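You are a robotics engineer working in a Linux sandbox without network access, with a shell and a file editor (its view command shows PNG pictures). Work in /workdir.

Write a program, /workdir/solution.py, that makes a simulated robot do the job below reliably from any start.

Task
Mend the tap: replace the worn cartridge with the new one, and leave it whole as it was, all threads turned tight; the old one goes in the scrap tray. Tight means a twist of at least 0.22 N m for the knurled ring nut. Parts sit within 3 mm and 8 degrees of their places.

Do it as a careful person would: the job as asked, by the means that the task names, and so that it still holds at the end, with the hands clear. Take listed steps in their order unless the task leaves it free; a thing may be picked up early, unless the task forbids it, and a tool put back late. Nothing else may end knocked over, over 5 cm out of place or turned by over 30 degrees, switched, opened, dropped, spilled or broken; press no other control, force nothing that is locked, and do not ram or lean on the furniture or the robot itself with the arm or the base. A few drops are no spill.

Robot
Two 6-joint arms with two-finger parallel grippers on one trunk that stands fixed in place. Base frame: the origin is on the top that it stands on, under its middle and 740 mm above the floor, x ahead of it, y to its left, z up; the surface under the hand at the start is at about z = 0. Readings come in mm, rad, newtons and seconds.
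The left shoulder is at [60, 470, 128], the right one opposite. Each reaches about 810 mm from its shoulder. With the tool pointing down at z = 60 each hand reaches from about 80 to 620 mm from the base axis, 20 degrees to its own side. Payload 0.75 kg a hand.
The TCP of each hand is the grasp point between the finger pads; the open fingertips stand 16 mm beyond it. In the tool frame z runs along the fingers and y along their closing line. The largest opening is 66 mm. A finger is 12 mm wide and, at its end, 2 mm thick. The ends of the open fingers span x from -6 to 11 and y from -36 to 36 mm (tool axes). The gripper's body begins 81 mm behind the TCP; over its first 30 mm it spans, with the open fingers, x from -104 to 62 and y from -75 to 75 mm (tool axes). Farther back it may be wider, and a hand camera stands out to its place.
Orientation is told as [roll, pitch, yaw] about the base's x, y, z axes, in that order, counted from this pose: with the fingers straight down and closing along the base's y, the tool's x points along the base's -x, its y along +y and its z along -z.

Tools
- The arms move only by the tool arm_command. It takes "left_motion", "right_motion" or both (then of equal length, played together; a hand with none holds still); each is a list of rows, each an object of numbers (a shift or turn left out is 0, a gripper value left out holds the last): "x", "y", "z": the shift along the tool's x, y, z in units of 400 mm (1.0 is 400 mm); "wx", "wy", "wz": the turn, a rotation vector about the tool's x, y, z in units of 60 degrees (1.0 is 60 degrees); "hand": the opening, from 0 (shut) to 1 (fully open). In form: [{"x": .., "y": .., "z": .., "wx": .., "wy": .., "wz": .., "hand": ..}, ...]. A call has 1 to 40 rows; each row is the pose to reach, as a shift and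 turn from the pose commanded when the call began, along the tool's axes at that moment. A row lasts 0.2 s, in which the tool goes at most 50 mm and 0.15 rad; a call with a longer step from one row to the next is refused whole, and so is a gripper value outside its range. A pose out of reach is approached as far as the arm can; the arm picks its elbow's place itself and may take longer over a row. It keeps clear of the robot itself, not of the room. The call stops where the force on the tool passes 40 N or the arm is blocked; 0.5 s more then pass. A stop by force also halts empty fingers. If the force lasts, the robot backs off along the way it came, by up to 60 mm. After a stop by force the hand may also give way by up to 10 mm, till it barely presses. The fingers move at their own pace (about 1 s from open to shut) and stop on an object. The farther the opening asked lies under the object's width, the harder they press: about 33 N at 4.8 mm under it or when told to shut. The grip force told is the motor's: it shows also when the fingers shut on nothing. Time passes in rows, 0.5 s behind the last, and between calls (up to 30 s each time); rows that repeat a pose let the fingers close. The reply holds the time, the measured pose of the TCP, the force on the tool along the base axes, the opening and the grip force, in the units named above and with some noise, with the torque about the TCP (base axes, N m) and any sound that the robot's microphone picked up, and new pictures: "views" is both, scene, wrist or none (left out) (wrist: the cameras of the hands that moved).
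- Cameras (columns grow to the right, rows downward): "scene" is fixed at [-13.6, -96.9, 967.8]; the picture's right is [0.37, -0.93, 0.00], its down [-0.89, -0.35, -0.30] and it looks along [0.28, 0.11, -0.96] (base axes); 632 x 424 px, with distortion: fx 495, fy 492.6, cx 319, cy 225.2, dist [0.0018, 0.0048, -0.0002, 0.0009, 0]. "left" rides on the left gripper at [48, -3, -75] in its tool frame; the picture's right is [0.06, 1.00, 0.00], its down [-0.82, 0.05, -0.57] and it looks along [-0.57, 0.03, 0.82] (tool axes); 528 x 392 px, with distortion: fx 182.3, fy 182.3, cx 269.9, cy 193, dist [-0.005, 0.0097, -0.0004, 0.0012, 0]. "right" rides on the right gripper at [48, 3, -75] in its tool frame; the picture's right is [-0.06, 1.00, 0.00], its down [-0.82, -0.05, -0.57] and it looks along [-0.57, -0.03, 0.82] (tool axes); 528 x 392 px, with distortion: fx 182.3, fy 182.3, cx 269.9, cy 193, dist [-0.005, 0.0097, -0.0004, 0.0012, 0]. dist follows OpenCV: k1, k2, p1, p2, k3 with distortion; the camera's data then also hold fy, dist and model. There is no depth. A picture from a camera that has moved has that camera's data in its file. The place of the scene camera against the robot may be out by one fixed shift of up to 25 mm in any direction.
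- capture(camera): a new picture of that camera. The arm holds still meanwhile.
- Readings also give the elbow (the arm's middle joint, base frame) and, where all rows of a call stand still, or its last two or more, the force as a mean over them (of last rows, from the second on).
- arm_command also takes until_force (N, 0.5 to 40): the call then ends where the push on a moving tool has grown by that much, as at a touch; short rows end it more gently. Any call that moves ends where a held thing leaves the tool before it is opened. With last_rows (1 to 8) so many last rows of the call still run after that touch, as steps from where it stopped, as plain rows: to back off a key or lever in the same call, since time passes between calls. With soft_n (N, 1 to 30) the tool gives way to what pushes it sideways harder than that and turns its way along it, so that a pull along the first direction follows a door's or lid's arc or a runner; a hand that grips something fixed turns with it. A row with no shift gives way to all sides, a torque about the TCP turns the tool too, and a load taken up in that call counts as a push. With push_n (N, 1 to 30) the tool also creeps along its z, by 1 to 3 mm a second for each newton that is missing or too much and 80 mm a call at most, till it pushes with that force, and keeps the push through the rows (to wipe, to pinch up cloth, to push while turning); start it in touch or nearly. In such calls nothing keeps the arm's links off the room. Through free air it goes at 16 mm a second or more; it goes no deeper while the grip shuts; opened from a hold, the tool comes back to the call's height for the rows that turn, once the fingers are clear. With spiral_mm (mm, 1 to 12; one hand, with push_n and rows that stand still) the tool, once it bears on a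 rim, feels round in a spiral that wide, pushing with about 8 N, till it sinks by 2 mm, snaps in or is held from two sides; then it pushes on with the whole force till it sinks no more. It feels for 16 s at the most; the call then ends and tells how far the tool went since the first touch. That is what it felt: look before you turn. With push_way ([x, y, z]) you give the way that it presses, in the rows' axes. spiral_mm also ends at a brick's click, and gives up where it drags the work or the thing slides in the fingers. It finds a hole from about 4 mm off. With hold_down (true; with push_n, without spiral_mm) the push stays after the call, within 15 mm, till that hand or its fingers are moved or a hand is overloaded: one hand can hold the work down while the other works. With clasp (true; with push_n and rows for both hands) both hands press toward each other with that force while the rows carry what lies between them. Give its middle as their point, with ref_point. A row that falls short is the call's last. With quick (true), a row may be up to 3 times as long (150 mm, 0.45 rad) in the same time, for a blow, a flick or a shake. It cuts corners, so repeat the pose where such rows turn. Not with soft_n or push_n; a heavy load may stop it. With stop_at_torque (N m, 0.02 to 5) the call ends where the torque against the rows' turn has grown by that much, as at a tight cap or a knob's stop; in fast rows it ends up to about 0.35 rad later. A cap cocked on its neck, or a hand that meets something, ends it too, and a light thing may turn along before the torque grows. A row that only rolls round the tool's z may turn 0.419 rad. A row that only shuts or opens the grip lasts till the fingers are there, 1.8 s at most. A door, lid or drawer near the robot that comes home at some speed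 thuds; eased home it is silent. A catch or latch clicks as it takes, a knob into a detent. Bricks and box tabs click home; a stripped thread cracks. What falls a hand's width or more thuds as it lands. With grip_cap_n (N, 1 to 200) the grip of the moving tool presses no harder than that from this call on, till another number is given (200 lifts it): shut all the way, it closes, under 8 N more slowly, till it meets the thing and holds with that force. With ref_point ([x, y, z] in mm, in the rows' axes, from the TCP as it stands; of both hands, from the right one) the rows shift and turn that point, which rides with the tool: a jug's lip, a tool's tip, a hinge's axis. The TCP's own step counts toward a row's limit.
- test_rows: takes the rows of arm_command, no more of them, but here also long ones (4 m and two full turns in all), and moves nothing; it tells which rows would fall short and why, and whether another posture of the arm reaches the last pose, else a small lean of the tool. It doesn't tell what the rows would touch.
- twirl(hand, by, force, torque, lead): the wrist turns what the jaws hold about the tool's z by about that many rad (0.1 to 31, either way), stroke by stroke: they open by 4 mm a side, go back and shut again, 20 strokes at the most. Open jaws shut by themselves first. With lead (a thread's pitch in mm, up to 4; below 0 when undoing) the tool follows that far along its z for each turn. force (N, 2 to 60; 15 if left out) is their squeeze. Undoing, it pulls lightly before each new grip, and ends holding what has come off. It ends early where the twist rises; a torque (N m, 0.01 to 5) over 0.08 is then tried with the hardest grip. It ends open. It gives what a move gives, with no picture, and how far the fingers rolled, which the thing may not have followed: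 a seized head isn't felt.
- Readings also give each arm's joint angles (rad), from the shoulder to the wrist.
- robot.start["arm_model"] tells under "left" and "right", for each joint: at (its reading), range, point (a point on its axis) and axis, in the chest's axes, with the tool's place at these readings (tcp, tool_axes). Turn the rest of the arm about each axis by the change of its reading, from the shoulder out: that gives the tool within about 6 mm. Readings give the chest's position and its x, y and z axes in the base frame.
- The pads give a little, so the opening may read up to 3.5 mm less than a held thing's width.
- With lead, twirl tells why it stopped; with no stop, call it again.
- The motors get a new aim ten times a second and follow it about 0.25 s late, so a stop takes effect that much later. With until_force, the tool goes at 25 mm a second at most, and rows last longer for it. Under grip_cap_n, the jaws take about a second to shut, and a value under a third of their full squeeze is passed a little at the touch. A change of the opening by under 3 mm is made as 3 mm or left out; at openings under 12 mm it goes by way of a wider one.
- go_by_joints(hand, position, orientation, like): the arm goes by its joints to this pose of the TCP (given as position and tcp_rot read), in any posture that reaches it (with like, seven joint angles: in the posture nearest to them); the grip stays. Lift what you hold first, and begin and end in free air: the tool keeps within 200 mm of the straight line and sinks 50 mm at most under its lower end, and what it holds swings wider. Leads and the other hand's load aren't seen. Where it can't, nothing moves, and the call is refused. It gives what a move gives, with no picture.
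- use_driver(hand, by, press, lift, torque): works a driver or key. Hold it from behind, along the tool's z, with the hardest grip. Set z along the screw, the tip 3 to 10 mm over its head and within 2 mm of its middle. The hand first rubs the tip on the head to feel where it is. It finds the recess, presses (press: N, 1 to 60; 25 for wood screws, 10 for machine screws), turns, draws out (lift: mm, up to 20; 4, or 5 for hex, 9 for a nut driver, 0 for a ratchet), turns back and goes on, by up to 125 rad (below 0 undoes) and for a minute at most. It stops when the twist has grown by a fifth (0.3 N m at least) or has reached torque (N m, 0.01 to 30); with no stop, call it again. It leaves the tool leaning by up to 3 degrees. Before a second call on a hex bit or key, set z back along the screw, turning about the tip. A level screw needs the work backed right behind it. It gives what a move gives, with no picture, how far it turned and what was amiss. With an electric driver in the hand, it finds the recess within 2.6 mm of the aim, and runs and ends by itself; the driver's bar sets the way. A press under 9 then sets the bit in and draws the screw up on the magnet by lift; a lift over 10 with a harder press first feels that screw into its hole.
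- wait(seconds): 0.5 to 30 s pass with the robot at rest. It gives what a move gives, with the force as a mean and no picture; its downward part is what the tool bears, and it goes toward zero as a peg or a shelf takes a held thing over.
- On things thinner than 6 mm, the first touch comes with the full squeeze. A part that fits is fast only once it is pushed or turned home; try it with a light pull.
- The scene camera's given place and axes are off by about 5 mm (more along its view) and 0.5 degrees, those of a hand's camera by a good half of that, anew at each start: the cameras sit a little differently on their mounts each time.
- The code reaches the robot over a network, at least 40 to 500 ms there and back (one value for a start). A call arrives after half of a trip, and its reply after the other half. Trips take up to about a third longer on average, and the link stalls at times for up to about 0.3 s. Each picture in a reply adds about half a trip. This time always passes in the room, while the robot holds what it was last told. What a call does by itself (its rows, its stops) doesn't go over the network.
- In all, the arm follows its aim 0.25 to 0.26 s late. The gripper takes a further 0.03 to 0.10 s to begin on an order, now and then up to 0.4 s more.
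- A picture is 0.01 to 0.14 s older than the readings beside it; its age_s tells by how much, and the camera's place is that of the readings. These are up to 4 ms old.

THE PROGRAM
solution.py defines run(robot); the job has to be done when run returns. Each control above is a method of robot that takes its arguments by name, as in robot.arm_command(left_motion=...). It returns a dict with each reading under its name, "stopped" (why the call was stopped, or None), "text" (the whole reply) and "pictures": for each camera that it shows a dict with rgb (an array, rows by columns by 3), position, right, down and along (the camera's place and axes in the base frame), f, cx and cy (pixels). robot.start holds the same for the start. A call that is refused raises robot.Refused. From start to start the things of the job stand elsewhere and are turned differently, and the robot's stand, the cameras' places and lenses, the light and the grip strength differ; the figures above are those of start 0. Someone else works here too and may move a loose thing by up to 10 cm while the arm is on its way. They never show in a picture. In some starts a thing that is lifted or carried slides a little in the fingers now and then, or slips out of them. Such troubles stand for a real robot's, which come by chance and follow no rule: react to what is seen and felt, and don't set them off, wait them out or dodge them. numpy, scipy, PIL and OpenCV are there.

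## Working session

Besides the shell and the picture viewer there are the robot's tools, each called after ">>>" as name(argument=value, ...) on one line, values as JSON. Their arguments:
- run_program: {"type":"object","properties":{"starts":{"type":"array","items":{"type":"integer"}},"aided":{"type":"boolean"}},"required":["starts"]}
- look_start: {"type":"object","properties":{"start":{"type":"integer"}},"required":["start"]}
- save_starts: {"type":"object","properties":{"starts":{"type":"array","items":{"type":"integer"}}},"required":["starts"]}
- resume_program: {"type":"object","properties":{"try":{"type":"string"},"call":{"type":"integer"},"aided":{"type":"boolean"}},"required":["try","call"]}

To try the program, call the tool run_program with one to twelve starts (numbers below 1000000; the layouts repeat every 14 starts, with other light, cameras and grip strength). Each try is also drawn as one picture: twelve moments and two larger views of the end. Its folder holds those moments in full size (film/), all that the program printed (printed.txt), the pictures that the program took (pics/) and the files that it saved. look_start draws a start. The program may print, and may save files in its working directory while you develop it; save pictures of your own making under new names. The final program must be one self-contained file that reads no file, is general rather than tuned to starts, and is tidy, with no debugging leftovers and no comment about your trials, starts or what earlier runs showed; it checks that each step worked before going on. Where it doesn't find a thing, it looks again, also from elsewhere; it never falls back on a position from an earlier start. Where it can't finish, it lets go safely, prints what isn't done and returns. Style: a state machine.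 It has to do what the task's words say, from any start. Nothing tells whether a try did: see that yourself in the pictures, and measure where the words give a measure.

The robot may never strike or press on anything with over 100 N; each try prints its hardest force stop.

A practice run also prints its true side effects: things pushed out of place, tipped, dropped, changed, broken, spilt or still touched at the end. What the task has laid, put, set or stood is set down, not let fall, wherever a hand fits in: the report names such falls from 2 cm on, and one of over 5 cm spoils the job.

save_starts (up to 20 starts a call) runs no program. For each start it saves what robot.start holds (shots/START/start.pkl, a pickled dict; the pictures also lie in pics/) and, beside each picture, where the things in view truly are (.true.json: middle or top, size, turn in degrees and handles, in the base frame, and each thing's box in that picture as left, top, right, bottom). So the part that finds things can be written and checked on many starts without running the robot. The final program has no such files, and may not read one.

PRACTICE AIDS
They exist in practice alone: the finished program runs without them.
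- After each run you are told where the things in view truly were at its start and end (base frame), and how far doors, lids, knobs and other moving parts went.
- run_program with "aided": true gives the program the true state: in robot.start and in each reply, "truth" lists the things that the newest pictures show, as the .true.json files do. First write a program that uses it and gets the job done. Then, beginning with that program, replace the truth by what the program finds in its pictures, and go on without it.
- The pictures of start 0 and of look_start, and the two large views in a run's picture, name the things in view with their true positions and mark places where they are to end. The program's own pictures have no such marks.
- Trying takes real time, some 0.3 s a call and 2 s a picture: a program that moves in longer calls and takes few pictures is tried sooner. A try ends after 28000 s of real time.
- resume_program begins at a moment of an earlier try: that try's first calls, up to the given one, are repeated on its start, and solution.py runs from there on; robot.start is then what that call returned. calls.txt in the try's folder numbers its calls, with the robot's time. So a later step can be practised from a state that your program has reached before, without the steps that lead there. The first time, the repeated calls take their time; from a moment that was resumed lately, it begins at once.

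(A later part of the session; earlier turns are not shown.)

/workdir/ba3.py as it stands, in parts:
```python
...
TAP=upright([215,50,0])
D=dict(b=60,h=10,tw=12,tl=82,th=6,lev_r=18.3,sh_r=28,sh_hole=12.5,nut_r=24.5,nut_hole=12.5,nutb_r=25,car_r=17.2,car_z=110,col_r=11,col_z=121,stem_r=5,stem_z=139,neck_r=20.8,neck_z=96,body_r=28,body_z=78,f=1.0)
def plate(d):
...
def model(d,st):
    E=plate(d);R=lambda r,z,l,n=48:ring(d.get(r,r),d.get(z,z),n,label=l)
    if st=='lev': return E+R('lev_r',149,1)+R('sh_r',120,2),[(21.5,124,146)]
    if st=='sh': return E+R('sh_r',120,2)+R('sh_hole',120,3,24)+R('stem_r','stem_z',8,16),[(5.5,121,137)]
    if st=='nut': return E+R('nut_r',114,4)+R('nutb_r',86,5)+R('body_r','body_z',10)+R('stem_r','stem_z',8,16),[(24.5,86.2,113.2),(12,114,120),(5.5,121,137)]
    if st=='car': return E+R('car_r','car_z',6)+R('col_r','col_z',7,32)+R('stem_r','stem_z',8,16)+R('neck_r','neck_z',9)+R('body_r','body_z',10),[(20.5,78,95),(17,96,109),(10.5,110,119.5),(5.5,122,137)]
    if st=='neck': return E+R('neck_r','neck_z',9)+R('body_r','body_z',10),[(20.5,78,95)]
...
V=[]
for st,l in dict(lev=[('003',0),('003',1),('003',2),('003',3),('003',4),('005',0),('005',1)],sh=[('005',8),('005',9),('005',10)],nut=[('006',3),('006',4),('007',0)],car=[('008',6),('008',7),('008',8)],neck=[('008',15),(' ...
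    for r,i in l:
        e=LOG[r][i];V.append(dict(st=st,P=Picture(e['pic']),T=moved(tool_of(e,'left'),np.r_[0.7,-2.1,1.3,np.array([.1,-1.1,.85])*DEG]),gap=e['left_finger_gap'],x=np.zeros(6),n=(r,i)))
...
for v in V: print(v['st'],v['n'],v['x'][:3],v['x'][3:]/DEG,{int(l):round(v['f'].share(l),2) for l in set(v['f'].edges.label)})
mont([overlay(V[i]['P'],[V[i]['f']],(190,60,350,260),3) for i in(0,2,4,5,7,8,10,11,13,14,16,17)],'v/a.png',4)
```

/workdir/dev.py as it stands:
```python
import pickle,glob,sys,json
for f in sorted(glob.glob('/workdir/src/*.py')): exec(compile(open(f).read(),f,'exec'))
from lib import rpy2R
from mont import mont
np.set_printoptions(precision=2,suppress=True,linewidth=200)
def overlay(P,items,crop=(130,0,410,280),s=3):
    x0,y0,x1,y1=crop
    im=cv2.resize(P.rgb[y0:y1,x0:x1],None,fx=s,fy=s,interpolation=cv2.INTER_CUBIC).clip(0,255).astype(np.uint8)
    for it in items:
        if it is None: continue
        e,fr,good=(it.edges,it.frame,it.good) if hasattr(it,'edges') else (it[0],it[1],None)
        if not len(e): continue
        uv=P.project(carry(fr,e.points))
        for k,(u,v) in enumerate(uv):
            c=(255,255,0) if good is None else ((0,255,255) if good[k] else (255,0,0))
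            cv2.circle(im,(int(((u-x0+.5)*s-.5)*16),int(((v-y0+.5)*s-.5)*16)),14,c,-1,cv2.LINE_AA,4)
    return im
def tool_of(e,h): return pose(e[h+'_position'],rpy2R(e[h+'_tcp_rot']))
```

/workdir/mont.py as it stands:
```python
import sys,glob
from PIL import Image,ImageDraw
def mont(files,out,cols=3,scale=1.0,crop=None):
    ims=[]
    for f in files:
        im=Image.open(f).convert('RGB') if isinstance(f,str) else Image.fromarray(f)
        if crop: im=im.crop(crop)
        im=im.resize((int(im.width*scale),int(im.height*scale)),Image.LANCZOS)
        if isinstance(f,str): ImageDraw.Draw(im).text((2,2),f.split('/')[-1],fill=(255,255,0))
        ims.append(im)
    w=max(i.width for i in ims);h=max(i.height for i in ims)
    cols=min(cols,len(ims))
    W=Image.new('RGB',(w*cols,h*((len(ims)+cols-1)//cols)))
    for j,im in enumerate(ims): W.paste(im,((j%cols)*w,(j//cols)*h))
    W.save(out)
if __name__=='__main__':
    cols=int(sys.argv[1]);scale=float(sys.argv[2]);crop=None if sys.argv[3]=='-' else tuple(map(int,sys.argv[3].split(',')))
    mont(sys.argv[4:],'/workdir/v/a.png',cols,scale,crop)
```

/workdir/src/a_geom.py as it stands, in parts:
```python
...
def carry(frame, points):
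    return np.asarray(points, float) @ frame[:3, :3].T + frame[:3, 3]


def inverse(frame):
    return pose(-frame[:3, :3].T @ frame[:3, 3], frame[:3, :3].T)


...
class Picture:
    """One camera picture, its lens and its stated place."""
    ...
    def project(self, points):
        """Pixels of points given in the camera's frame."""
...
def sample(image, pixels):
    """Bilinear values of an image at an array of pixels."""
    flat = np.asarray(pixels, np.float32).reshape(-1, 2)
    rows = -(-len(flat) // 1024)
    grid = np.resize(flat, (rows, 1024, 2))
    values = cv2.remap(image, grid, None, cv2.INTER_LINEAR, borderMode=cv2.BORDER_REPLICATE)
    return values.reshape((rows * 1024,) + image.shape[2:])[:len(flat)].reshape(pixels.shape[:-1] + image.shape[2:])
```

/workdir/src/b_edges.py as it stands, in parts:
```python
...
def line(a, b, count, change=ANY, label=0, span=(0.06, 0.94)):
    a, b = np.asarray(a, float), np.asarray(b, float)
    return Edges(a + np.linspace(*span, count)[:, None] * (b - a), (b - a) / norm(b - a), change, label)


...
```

View /workdir/v/a.png

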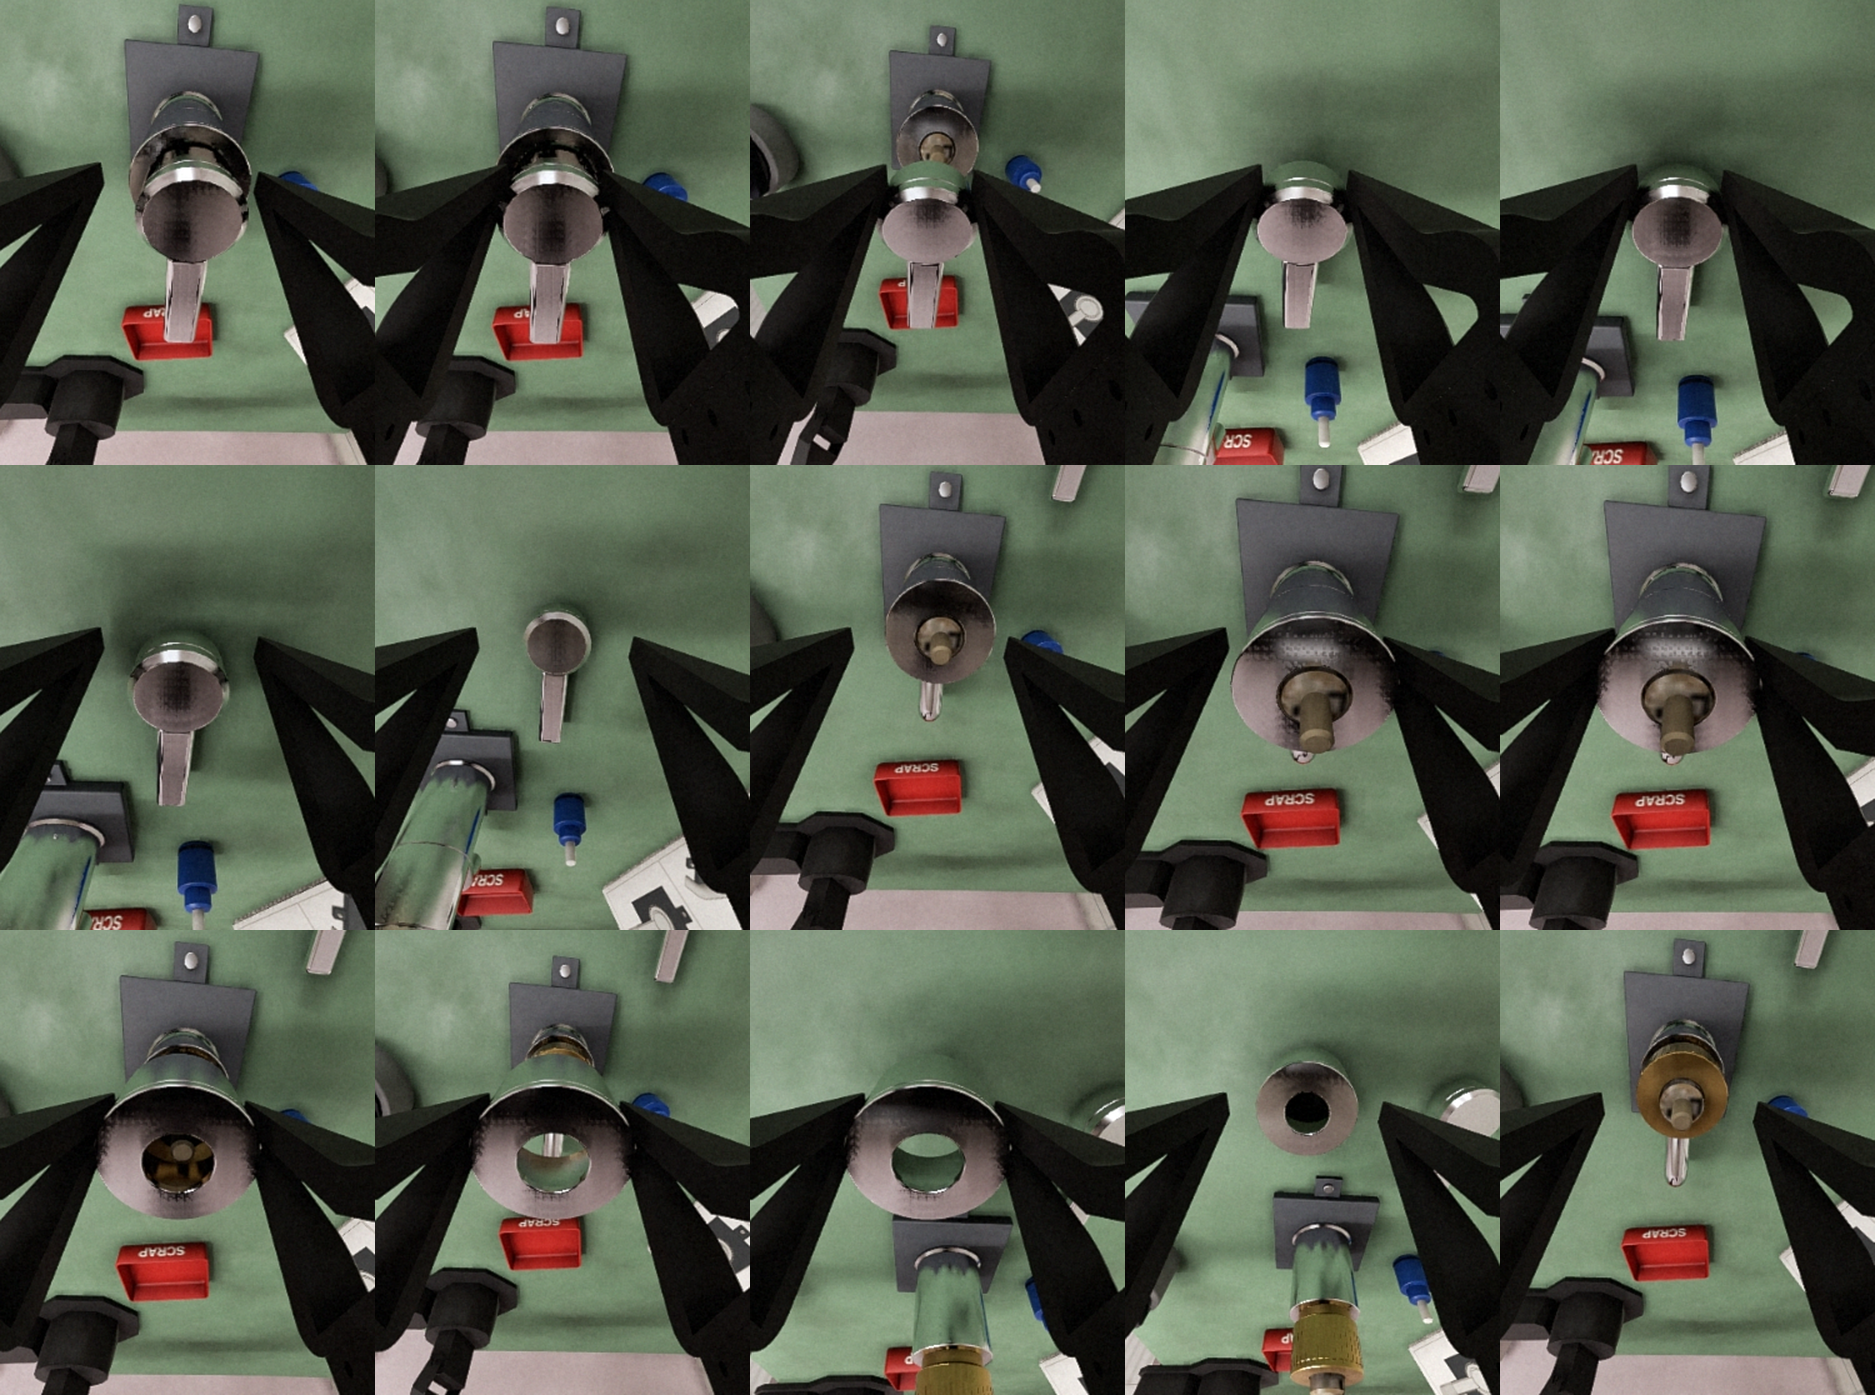

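```bash
cd /workdir; cat > t1.py <<'E'
from dev import *
ims=[]
for r in('003','005'):
    L=pickle.load(open(f'runs/{r}_start0/log.pkl','rb'))
    for i,e in enumerate(L):
        if e['cam']!='scene' and (r=='003' or i in(3,)):
            print(r,i,e['cam'],e['tag'],e[e['cam']+'_position'],np.degrees(e[e['cam']+'_tcp_rot'])); ims.append(np.asarray(e['pic']['rgb'],np.uint8))
mont(ims[:12],'v/a.png',4,1.6,(115,0,415,290))
E
python3 t1.py
```

```text
003 0 left  [216.9, 51.8, 236.5] [-0.52 -0.29  0.11]
003 1 left  [217.2, 51.7, 181.7] [0.17 0.   0.11]
003 2 left  [191.9, 49.8, 170.0] [ 0.97  0.23 -0.11]
003 3 left  [213.6, 50.7, 181.4] [  0.11   0.   -90.13]
003 4 left  [213.4, 98.3, 176.6] [ -0.17   0.63 -90.07]
003 5 left  [214.6, 129.6, 117.1] [ -0.17   0.63 -90.07]
003 6 left  [324.1, 3.0, 200.2] [  0.    -0.11 -45.38]
003 7 left  [325.8, 0.5, 83.3] [  0.17   0.52 -45.21]
003 8 left  [325.8, 0.8, 59.2] [ -0.11  -0.4  -45.21]
003 9 left  [306.6, 21.1, 44.4] [  0.29   0.92 -45.32]
003 10 right  [426.4, -119.4, 229.8] [  0.11 -19.71 -19.88]
```

View /workdir/v/a.png

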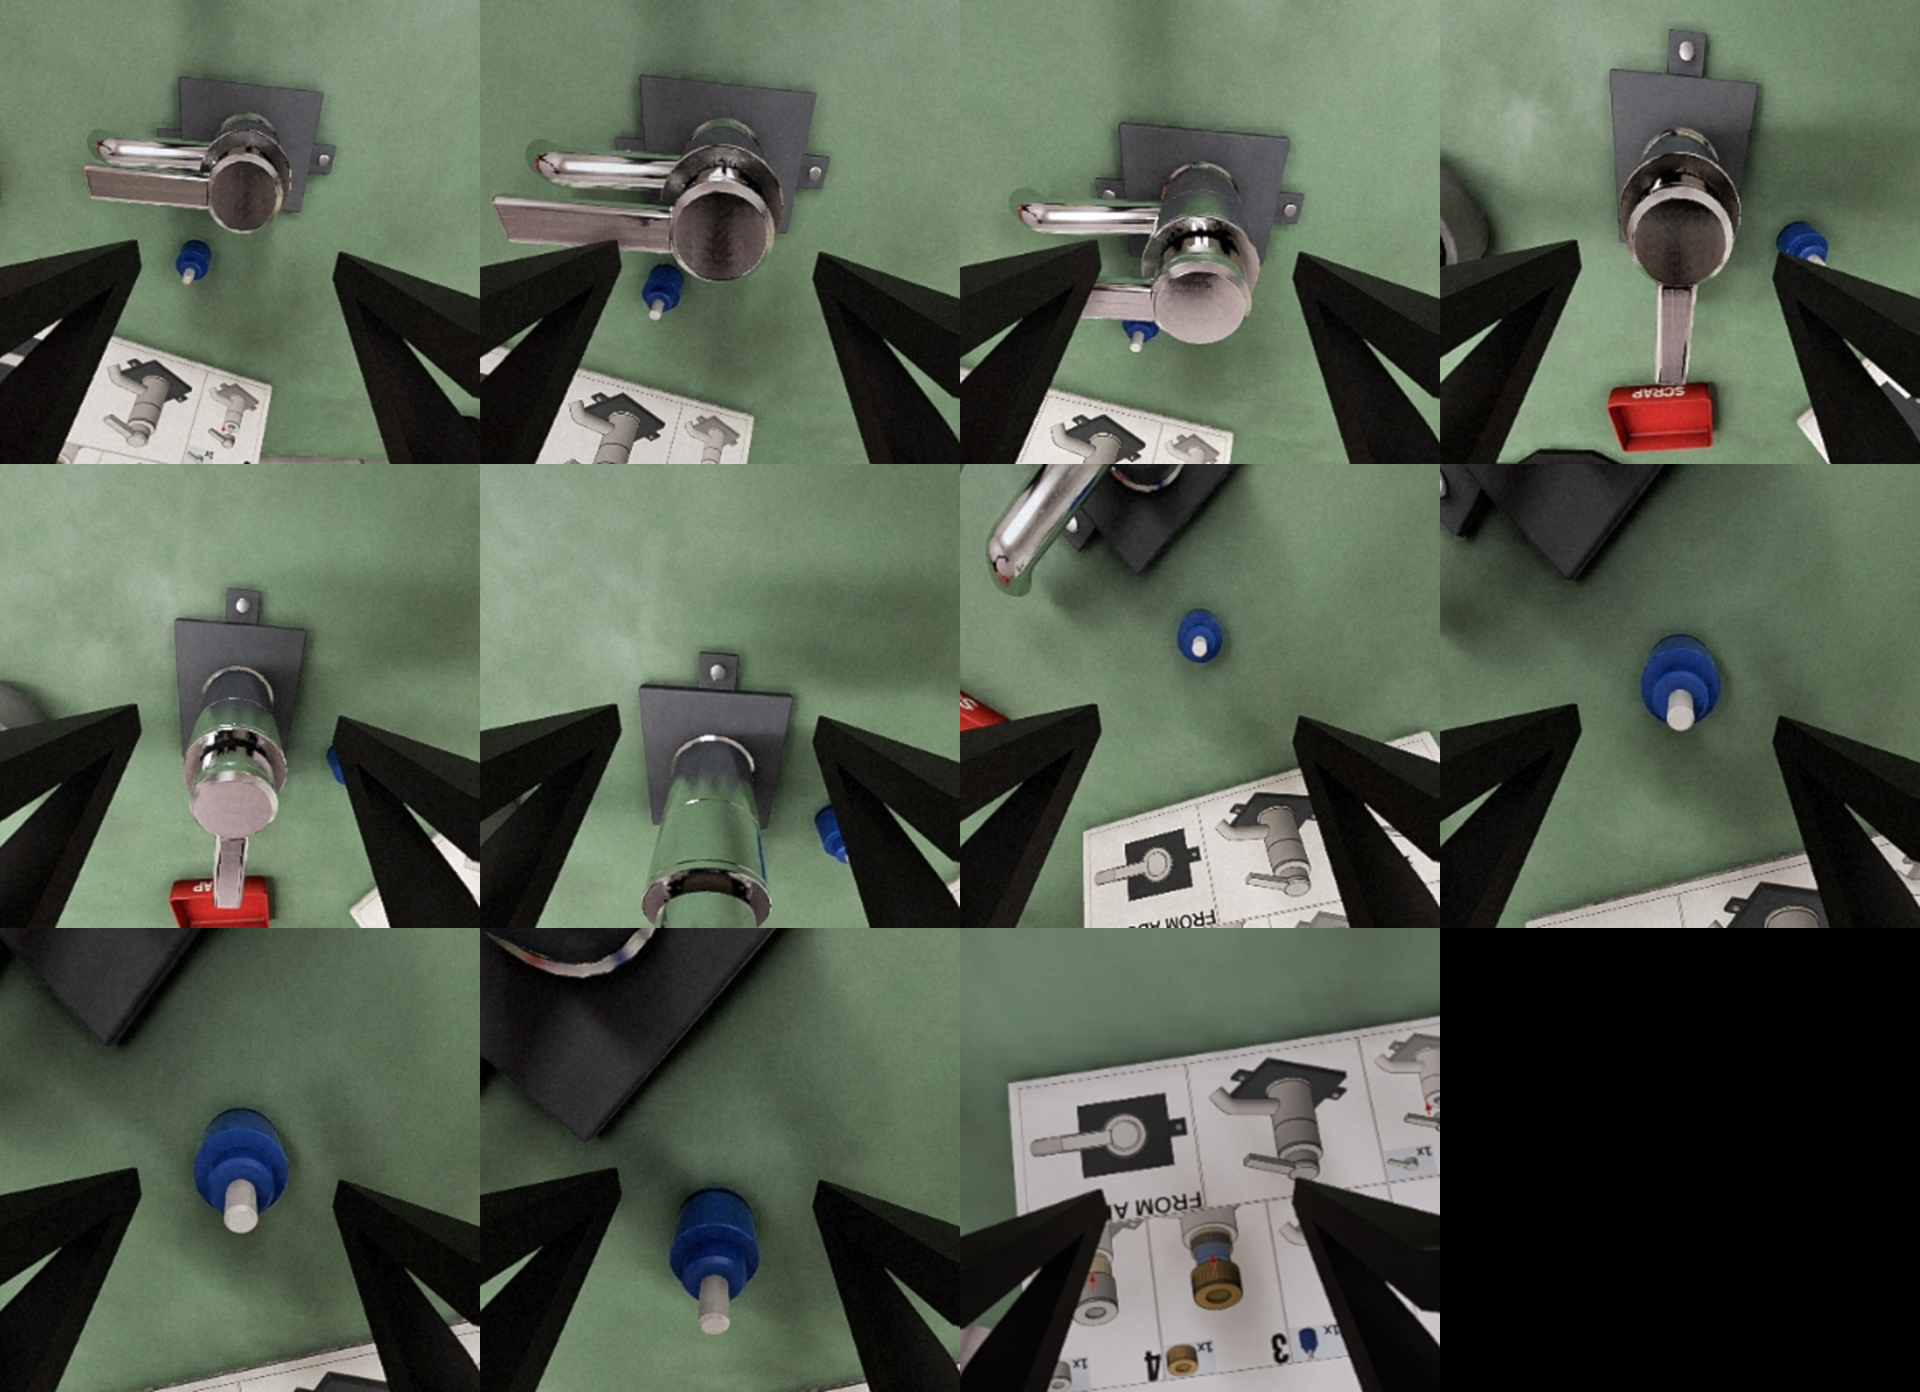

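```bash
cd /workdir; python3 - <<'E'
s=open('ba3.py').read()
s=s.replace("body_z=78,f=1.0)","body_z=78,f=1.0,w0=9,w1=8,z0=140,z1=147,x1=84,bev_r=21,bev_z=146,hubb_r=21)")
s=s.replace("if st=='lev': return E+R('lev_r',149,1)+R('sh_r',120,2),[(21.5,124,146)]",
"""if st=='lev':
        a0,a1,b1,b0=[(y,-x,z) for x,y,z in((24,d['w0'],d['z0']),(d['x1'],d['w1'],d['z1']),(d['x1'],-d['w1'],d['z1']),(24,-d['w0'],d['z0']))]
        return E+R('lev_r',149,1)+R('sh_r',120,2)+R('bev_r','bev_z',12)+R('hubb_r',124,13)+line(a0,a1,20,label=11)+line(a1,b1,8,label=11,span=(.2,.8))+line(b1,b0,20,label=11),[(20.3,124.3,145.3)]""")
s=s.replace("V=[]\n","V=[]\n").replace("for st,l in dict(","for st,l in dict(").replace(".items():\n    for r,i in l:",".items():\n    for r,i in (l if st=='lev' else []):")
s=s[:s.index("mont([overlay")]+"mont([overlay(V[i]['P'],[V[i]['f']],(110,60,330,280),3) for i in(0,1,2,3,4,5)],'v/a.png',3)\n"
s=s.replace("D=dict(b=60,h=10,tw=12,tl=82,th=6,lev_r=18.3,sh_r=28,","D=dict(b=60,h=8,tw=12,tl=82,th=4,lev_r=18,sh_r=27.9,")
open('ba4.py','w').write(s)
E
python3 ba4.py
```

```text
{'b': (60.25, 0.1), 'h': (6.73, 0.37), 'tw': (12.17, 0.08), 'tl': (82.37, 0.15), 'th': (2.72, 0.65), 'lev_r': (17.68, 0.08), 'sh_r': (27.61, 0.11), 'sh_hole': (12.5, 3.0), 'nut_r': (24.5, 3.0), 'nut_hole': (12.5, 3.0), 'nutb_r': (25.0, 3.0), 'car_r': (17.2, 3.0), 'car_z': (110.0, 3.0), 'col_r': (11.0, 3.0), 'col_z': (121.0, 3.0), 'stem_r': (5.0, 3.0), 'stem_z': (139.0, 3.0), 'neck_r': (20.8, 3.0), 'neck_z': (96.0, 3.0), 'body_r': (28.0, 3.0), 'body_z': (78.0, 3.0), 'w0': (8.96, 0.09), 'w1': (8.25, 0.08), 'z0': (141.06, 0.28), 'z1': (145.98, 0.26), 'x1': (83.72, 0.37), 'bev_r': (20.71, 0.09), 'bev_z': (145.71, 0.08), 'hubb_r': (20.65, 0.09)}
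lev ('003', 0) [ 0.44  0.05 -0.93] [ 0.04 -0.08  0.76] {0: 0.79, 1: 0.77, 2: 0.71, 11: 0.75, 12: 0.77, 13: 0.8}
lev ('003', 1) [ 0.15  0.16 -1.52] [-0.09 -0.16  0.24] {0: 0.81, 1: 0.83, 2: 0.74, 11: 0.83, 12: 0.79, 13: 0.95}
lev ('003', 2) [ 1.07 -0.12 -2.95] [-0.07 -0.08  0.18] {0: 0.89, 1: 0.96, 2: 0.8, 11: 0.46, 12: 0.81, 13: 0.73}
lev ('003', 3) [-0.11 -0.81 -3.35] [ 0.41  0.03 -0.04] {0: 1.0, 1: 0.94, 2: 0.8, 11: 0.94, 12: 0.81, 13: 0.65}
lev ('003', 4) [ 0.34 -1.3  -3.31] [ 0.6   0.01 -0.02] {0: 0.99, 1: 0.88, 2: 0.69, 11: 0.79, 12: 0.83, 13: 0.78}
lev ('005', 0) [-0.14 -0.78 -3.07] [ 0.46 -0.01 -0.22] {0: 0.99, 1: 0.75, 2: 0.97, 11: 0.83, 12: 0.79, 13: 0.67}
lev ('005', 1) [-0.03 -1.12 -3.52] [ 0.49  0.02 -0.16] {0: 0.99, 1: 0.68, 2: 1.0, 11: 0.98, 12: 0.63, 13: 0.59}
```

View /workdir/v/a.png

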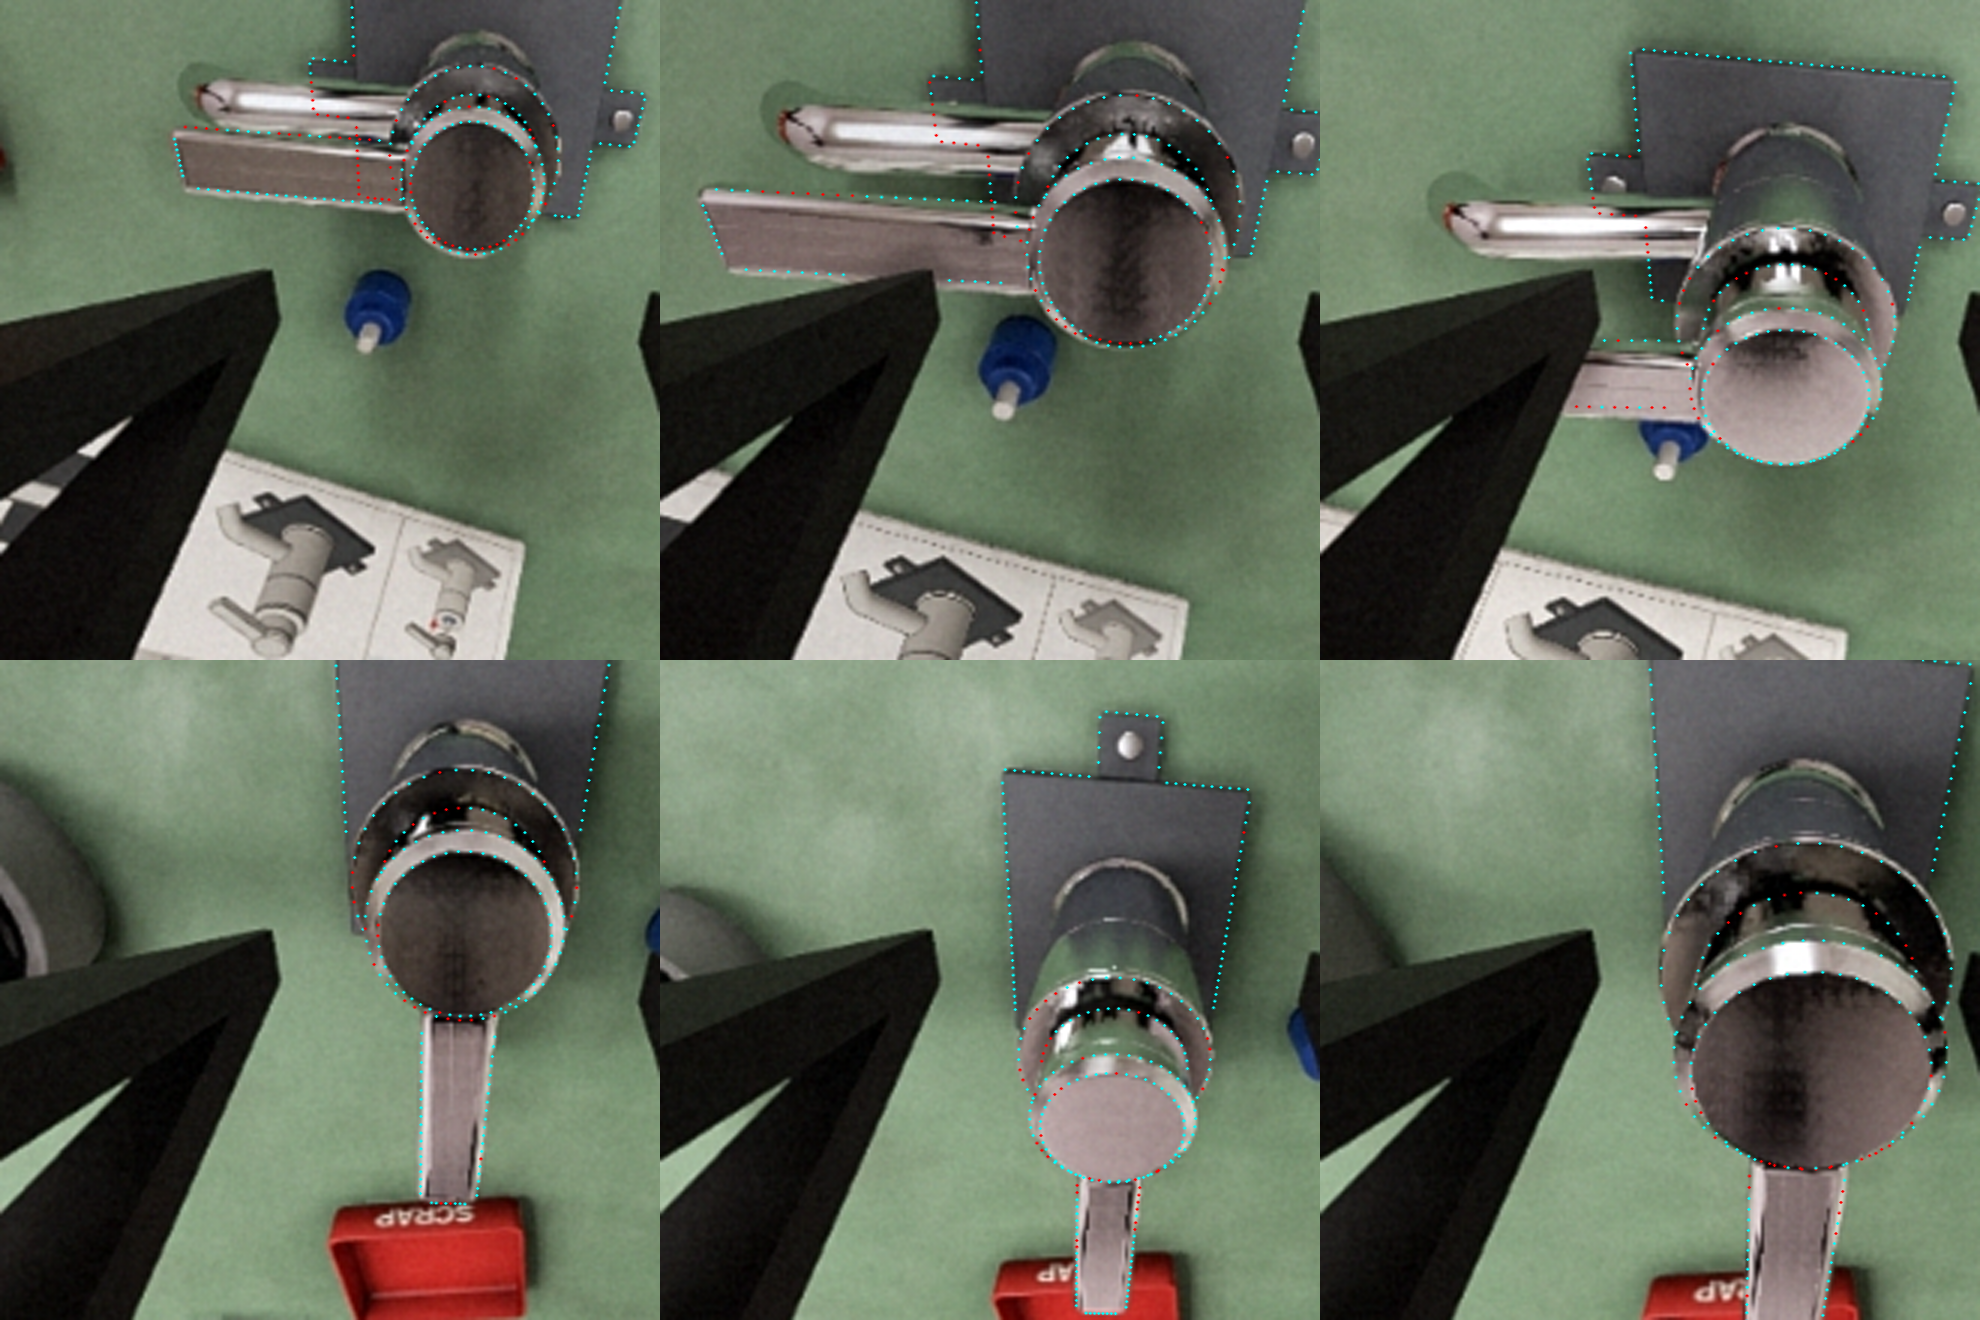

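```bash
cd /workdir; cat > t2.py <<'E'
from dev import *
import os
def tones(P):
    L=np.log(P.smooth+6)
    t=np.dstack([L[...,1]-(L[...,0]+L[...,2])/2,L[...,0]-L[...,2],L.mean(2)])
    return t
rows={}
for n in range(74):
    s=pickle.load(open(f'shots/{n}/start.pkl','rb'))
    for c in('scene','left','right'):
        P=Picture(s['pictures'][c]);T=json.load(open(glob.glob(f'shots/{n}/pics/*{c}*.true.json')[0]))['things']
        t=tones(P);f=t[::3,::3].reshape(-1,3);f=f[f[:,2]>np.log(30)]
        a=np.percentile(f[:,0],90);tab=np.median(f[f[:,0]>a-0.08],0)
        rows.setdefault('table '+c,[]).append(tab)
        rows.setdefault('tableshare '+c,[]).append([(np.abs(t[...,0]-tab[0])<.08).mean(),0,0])
        for th in T:
            if 'box' not in th: continue
            x0,y0,x1,y1=th['box'];x0=max(x0,0);y0=max(y0,0);b=t[y0:y1,x0:x1].reshape(-1,3)-tab
            if len(b)<100 or y0<=0 or x0<=0: continue
            if th['name']=='new cartridge': k=np.argsort(b[:,1])[:len(b)//5];rows.setdefault('blue '+c,[]).append(np.median(b[k],0))
            if th['name']=='scrap tray': k=np.argsort(-b[:,1])[:len(b)//3];rows.setdefault('red '+c,[]).append(np.median(b[k],0))
            if th['name']=='chrome shroud' and c=='scene':
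                uv=P.project(carry(inverse(P.place),np.array(th['centre'])*[1,1,0]+[[sx*38,sy*48,8] for sx in(1,-1) for sy in(1,-1)]))
                v=sample(t.astype(np.float32),uv)-tab;rows.setdefault('plate',[]).append(v[np.argsort(v[:,0])[1]])
for k,v in rows.items(): print(k,len(v),*np.percentile(np.array(v),[0,10,50,90,100],axis=0).T)
E
python3 t2.py
```

```text
table scene 74 [0.16 0.18 0.21 0.23 0.25] [-0.11 -0.03  0.06  0.16  0.22] [4.39 4.67 4.8  4.99 5.07]
tableshare scene 74 [0.23 0.29 0.46 0.57 0.65] [0. 0. 0. 0. 0.] [0. 0. 0. 0. 0.]
blue scene 73 [-0.31 -0.26 -0.21 -0.13 -0.11] [-1.75 -1.55 -1.4  -1.14 -0.97] [-1.28 -1.01 -0.79 -0.56 -0.4 ]
plate 74 [-0.24 -0.22 -0.19 -0.05  0.  ] [-0.14 -0.1  -0.05  0.11  0.17] [-1.87 -0.66 -0.29  0.15  0.41]
red scene 74 [-0.96 -0.88 -0.83 -0.77 -0.67] [1.16 1.38 1.51 1.67 1.88] [-1.32 -1.   -0.85 -0.69 -0.54]
table left 74 [0.15 0.17 0.2  0.22 0.24] [-0.12 -0.03  0.05  0.14  0.22] [4.58 4.72 4.89 5.08 5.25]
tableshare left 74 [0.27 0.29 0.37 0.44 0.49] [0. 0. 0. 0. 0.] [0. 0. 0. 0. 0.]
blue left 16 [-0.26 -0.24 -0.21 -0.19 -0.18] [-1.51 -1.42 -1.28 -1.11 -1.  ] [-0.93 -0.86 -0.66 -0.45 -0.45]
table right 74 [0.14 0.18 0.2  0.22 0.25] [-0.09 -0.03  0.04  0.15  0.27] [4.53 4.69 4.83 5.   5.19]
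tableshare right 74 [0.24 0.32 0.39 0.43 0.45] [0. 0. 0. 0. 0.] [0. 0. 0. 0. 0.]
blue right 27 [-0.28 -0.24 -0.18 -0.13 -0.11] [-1.63 -1.48 -1.4  -1.16 -0.91] [-1.3  -1.29 -1.18 -0.88 -0.59]
red right 18 [-0.82 -0.81 -0.79 -0.73 -0.69] [1.23 1.29 1.4  1.47 1.53] [-1.   -0.94 -0.77 -0.66 -0.64]
```

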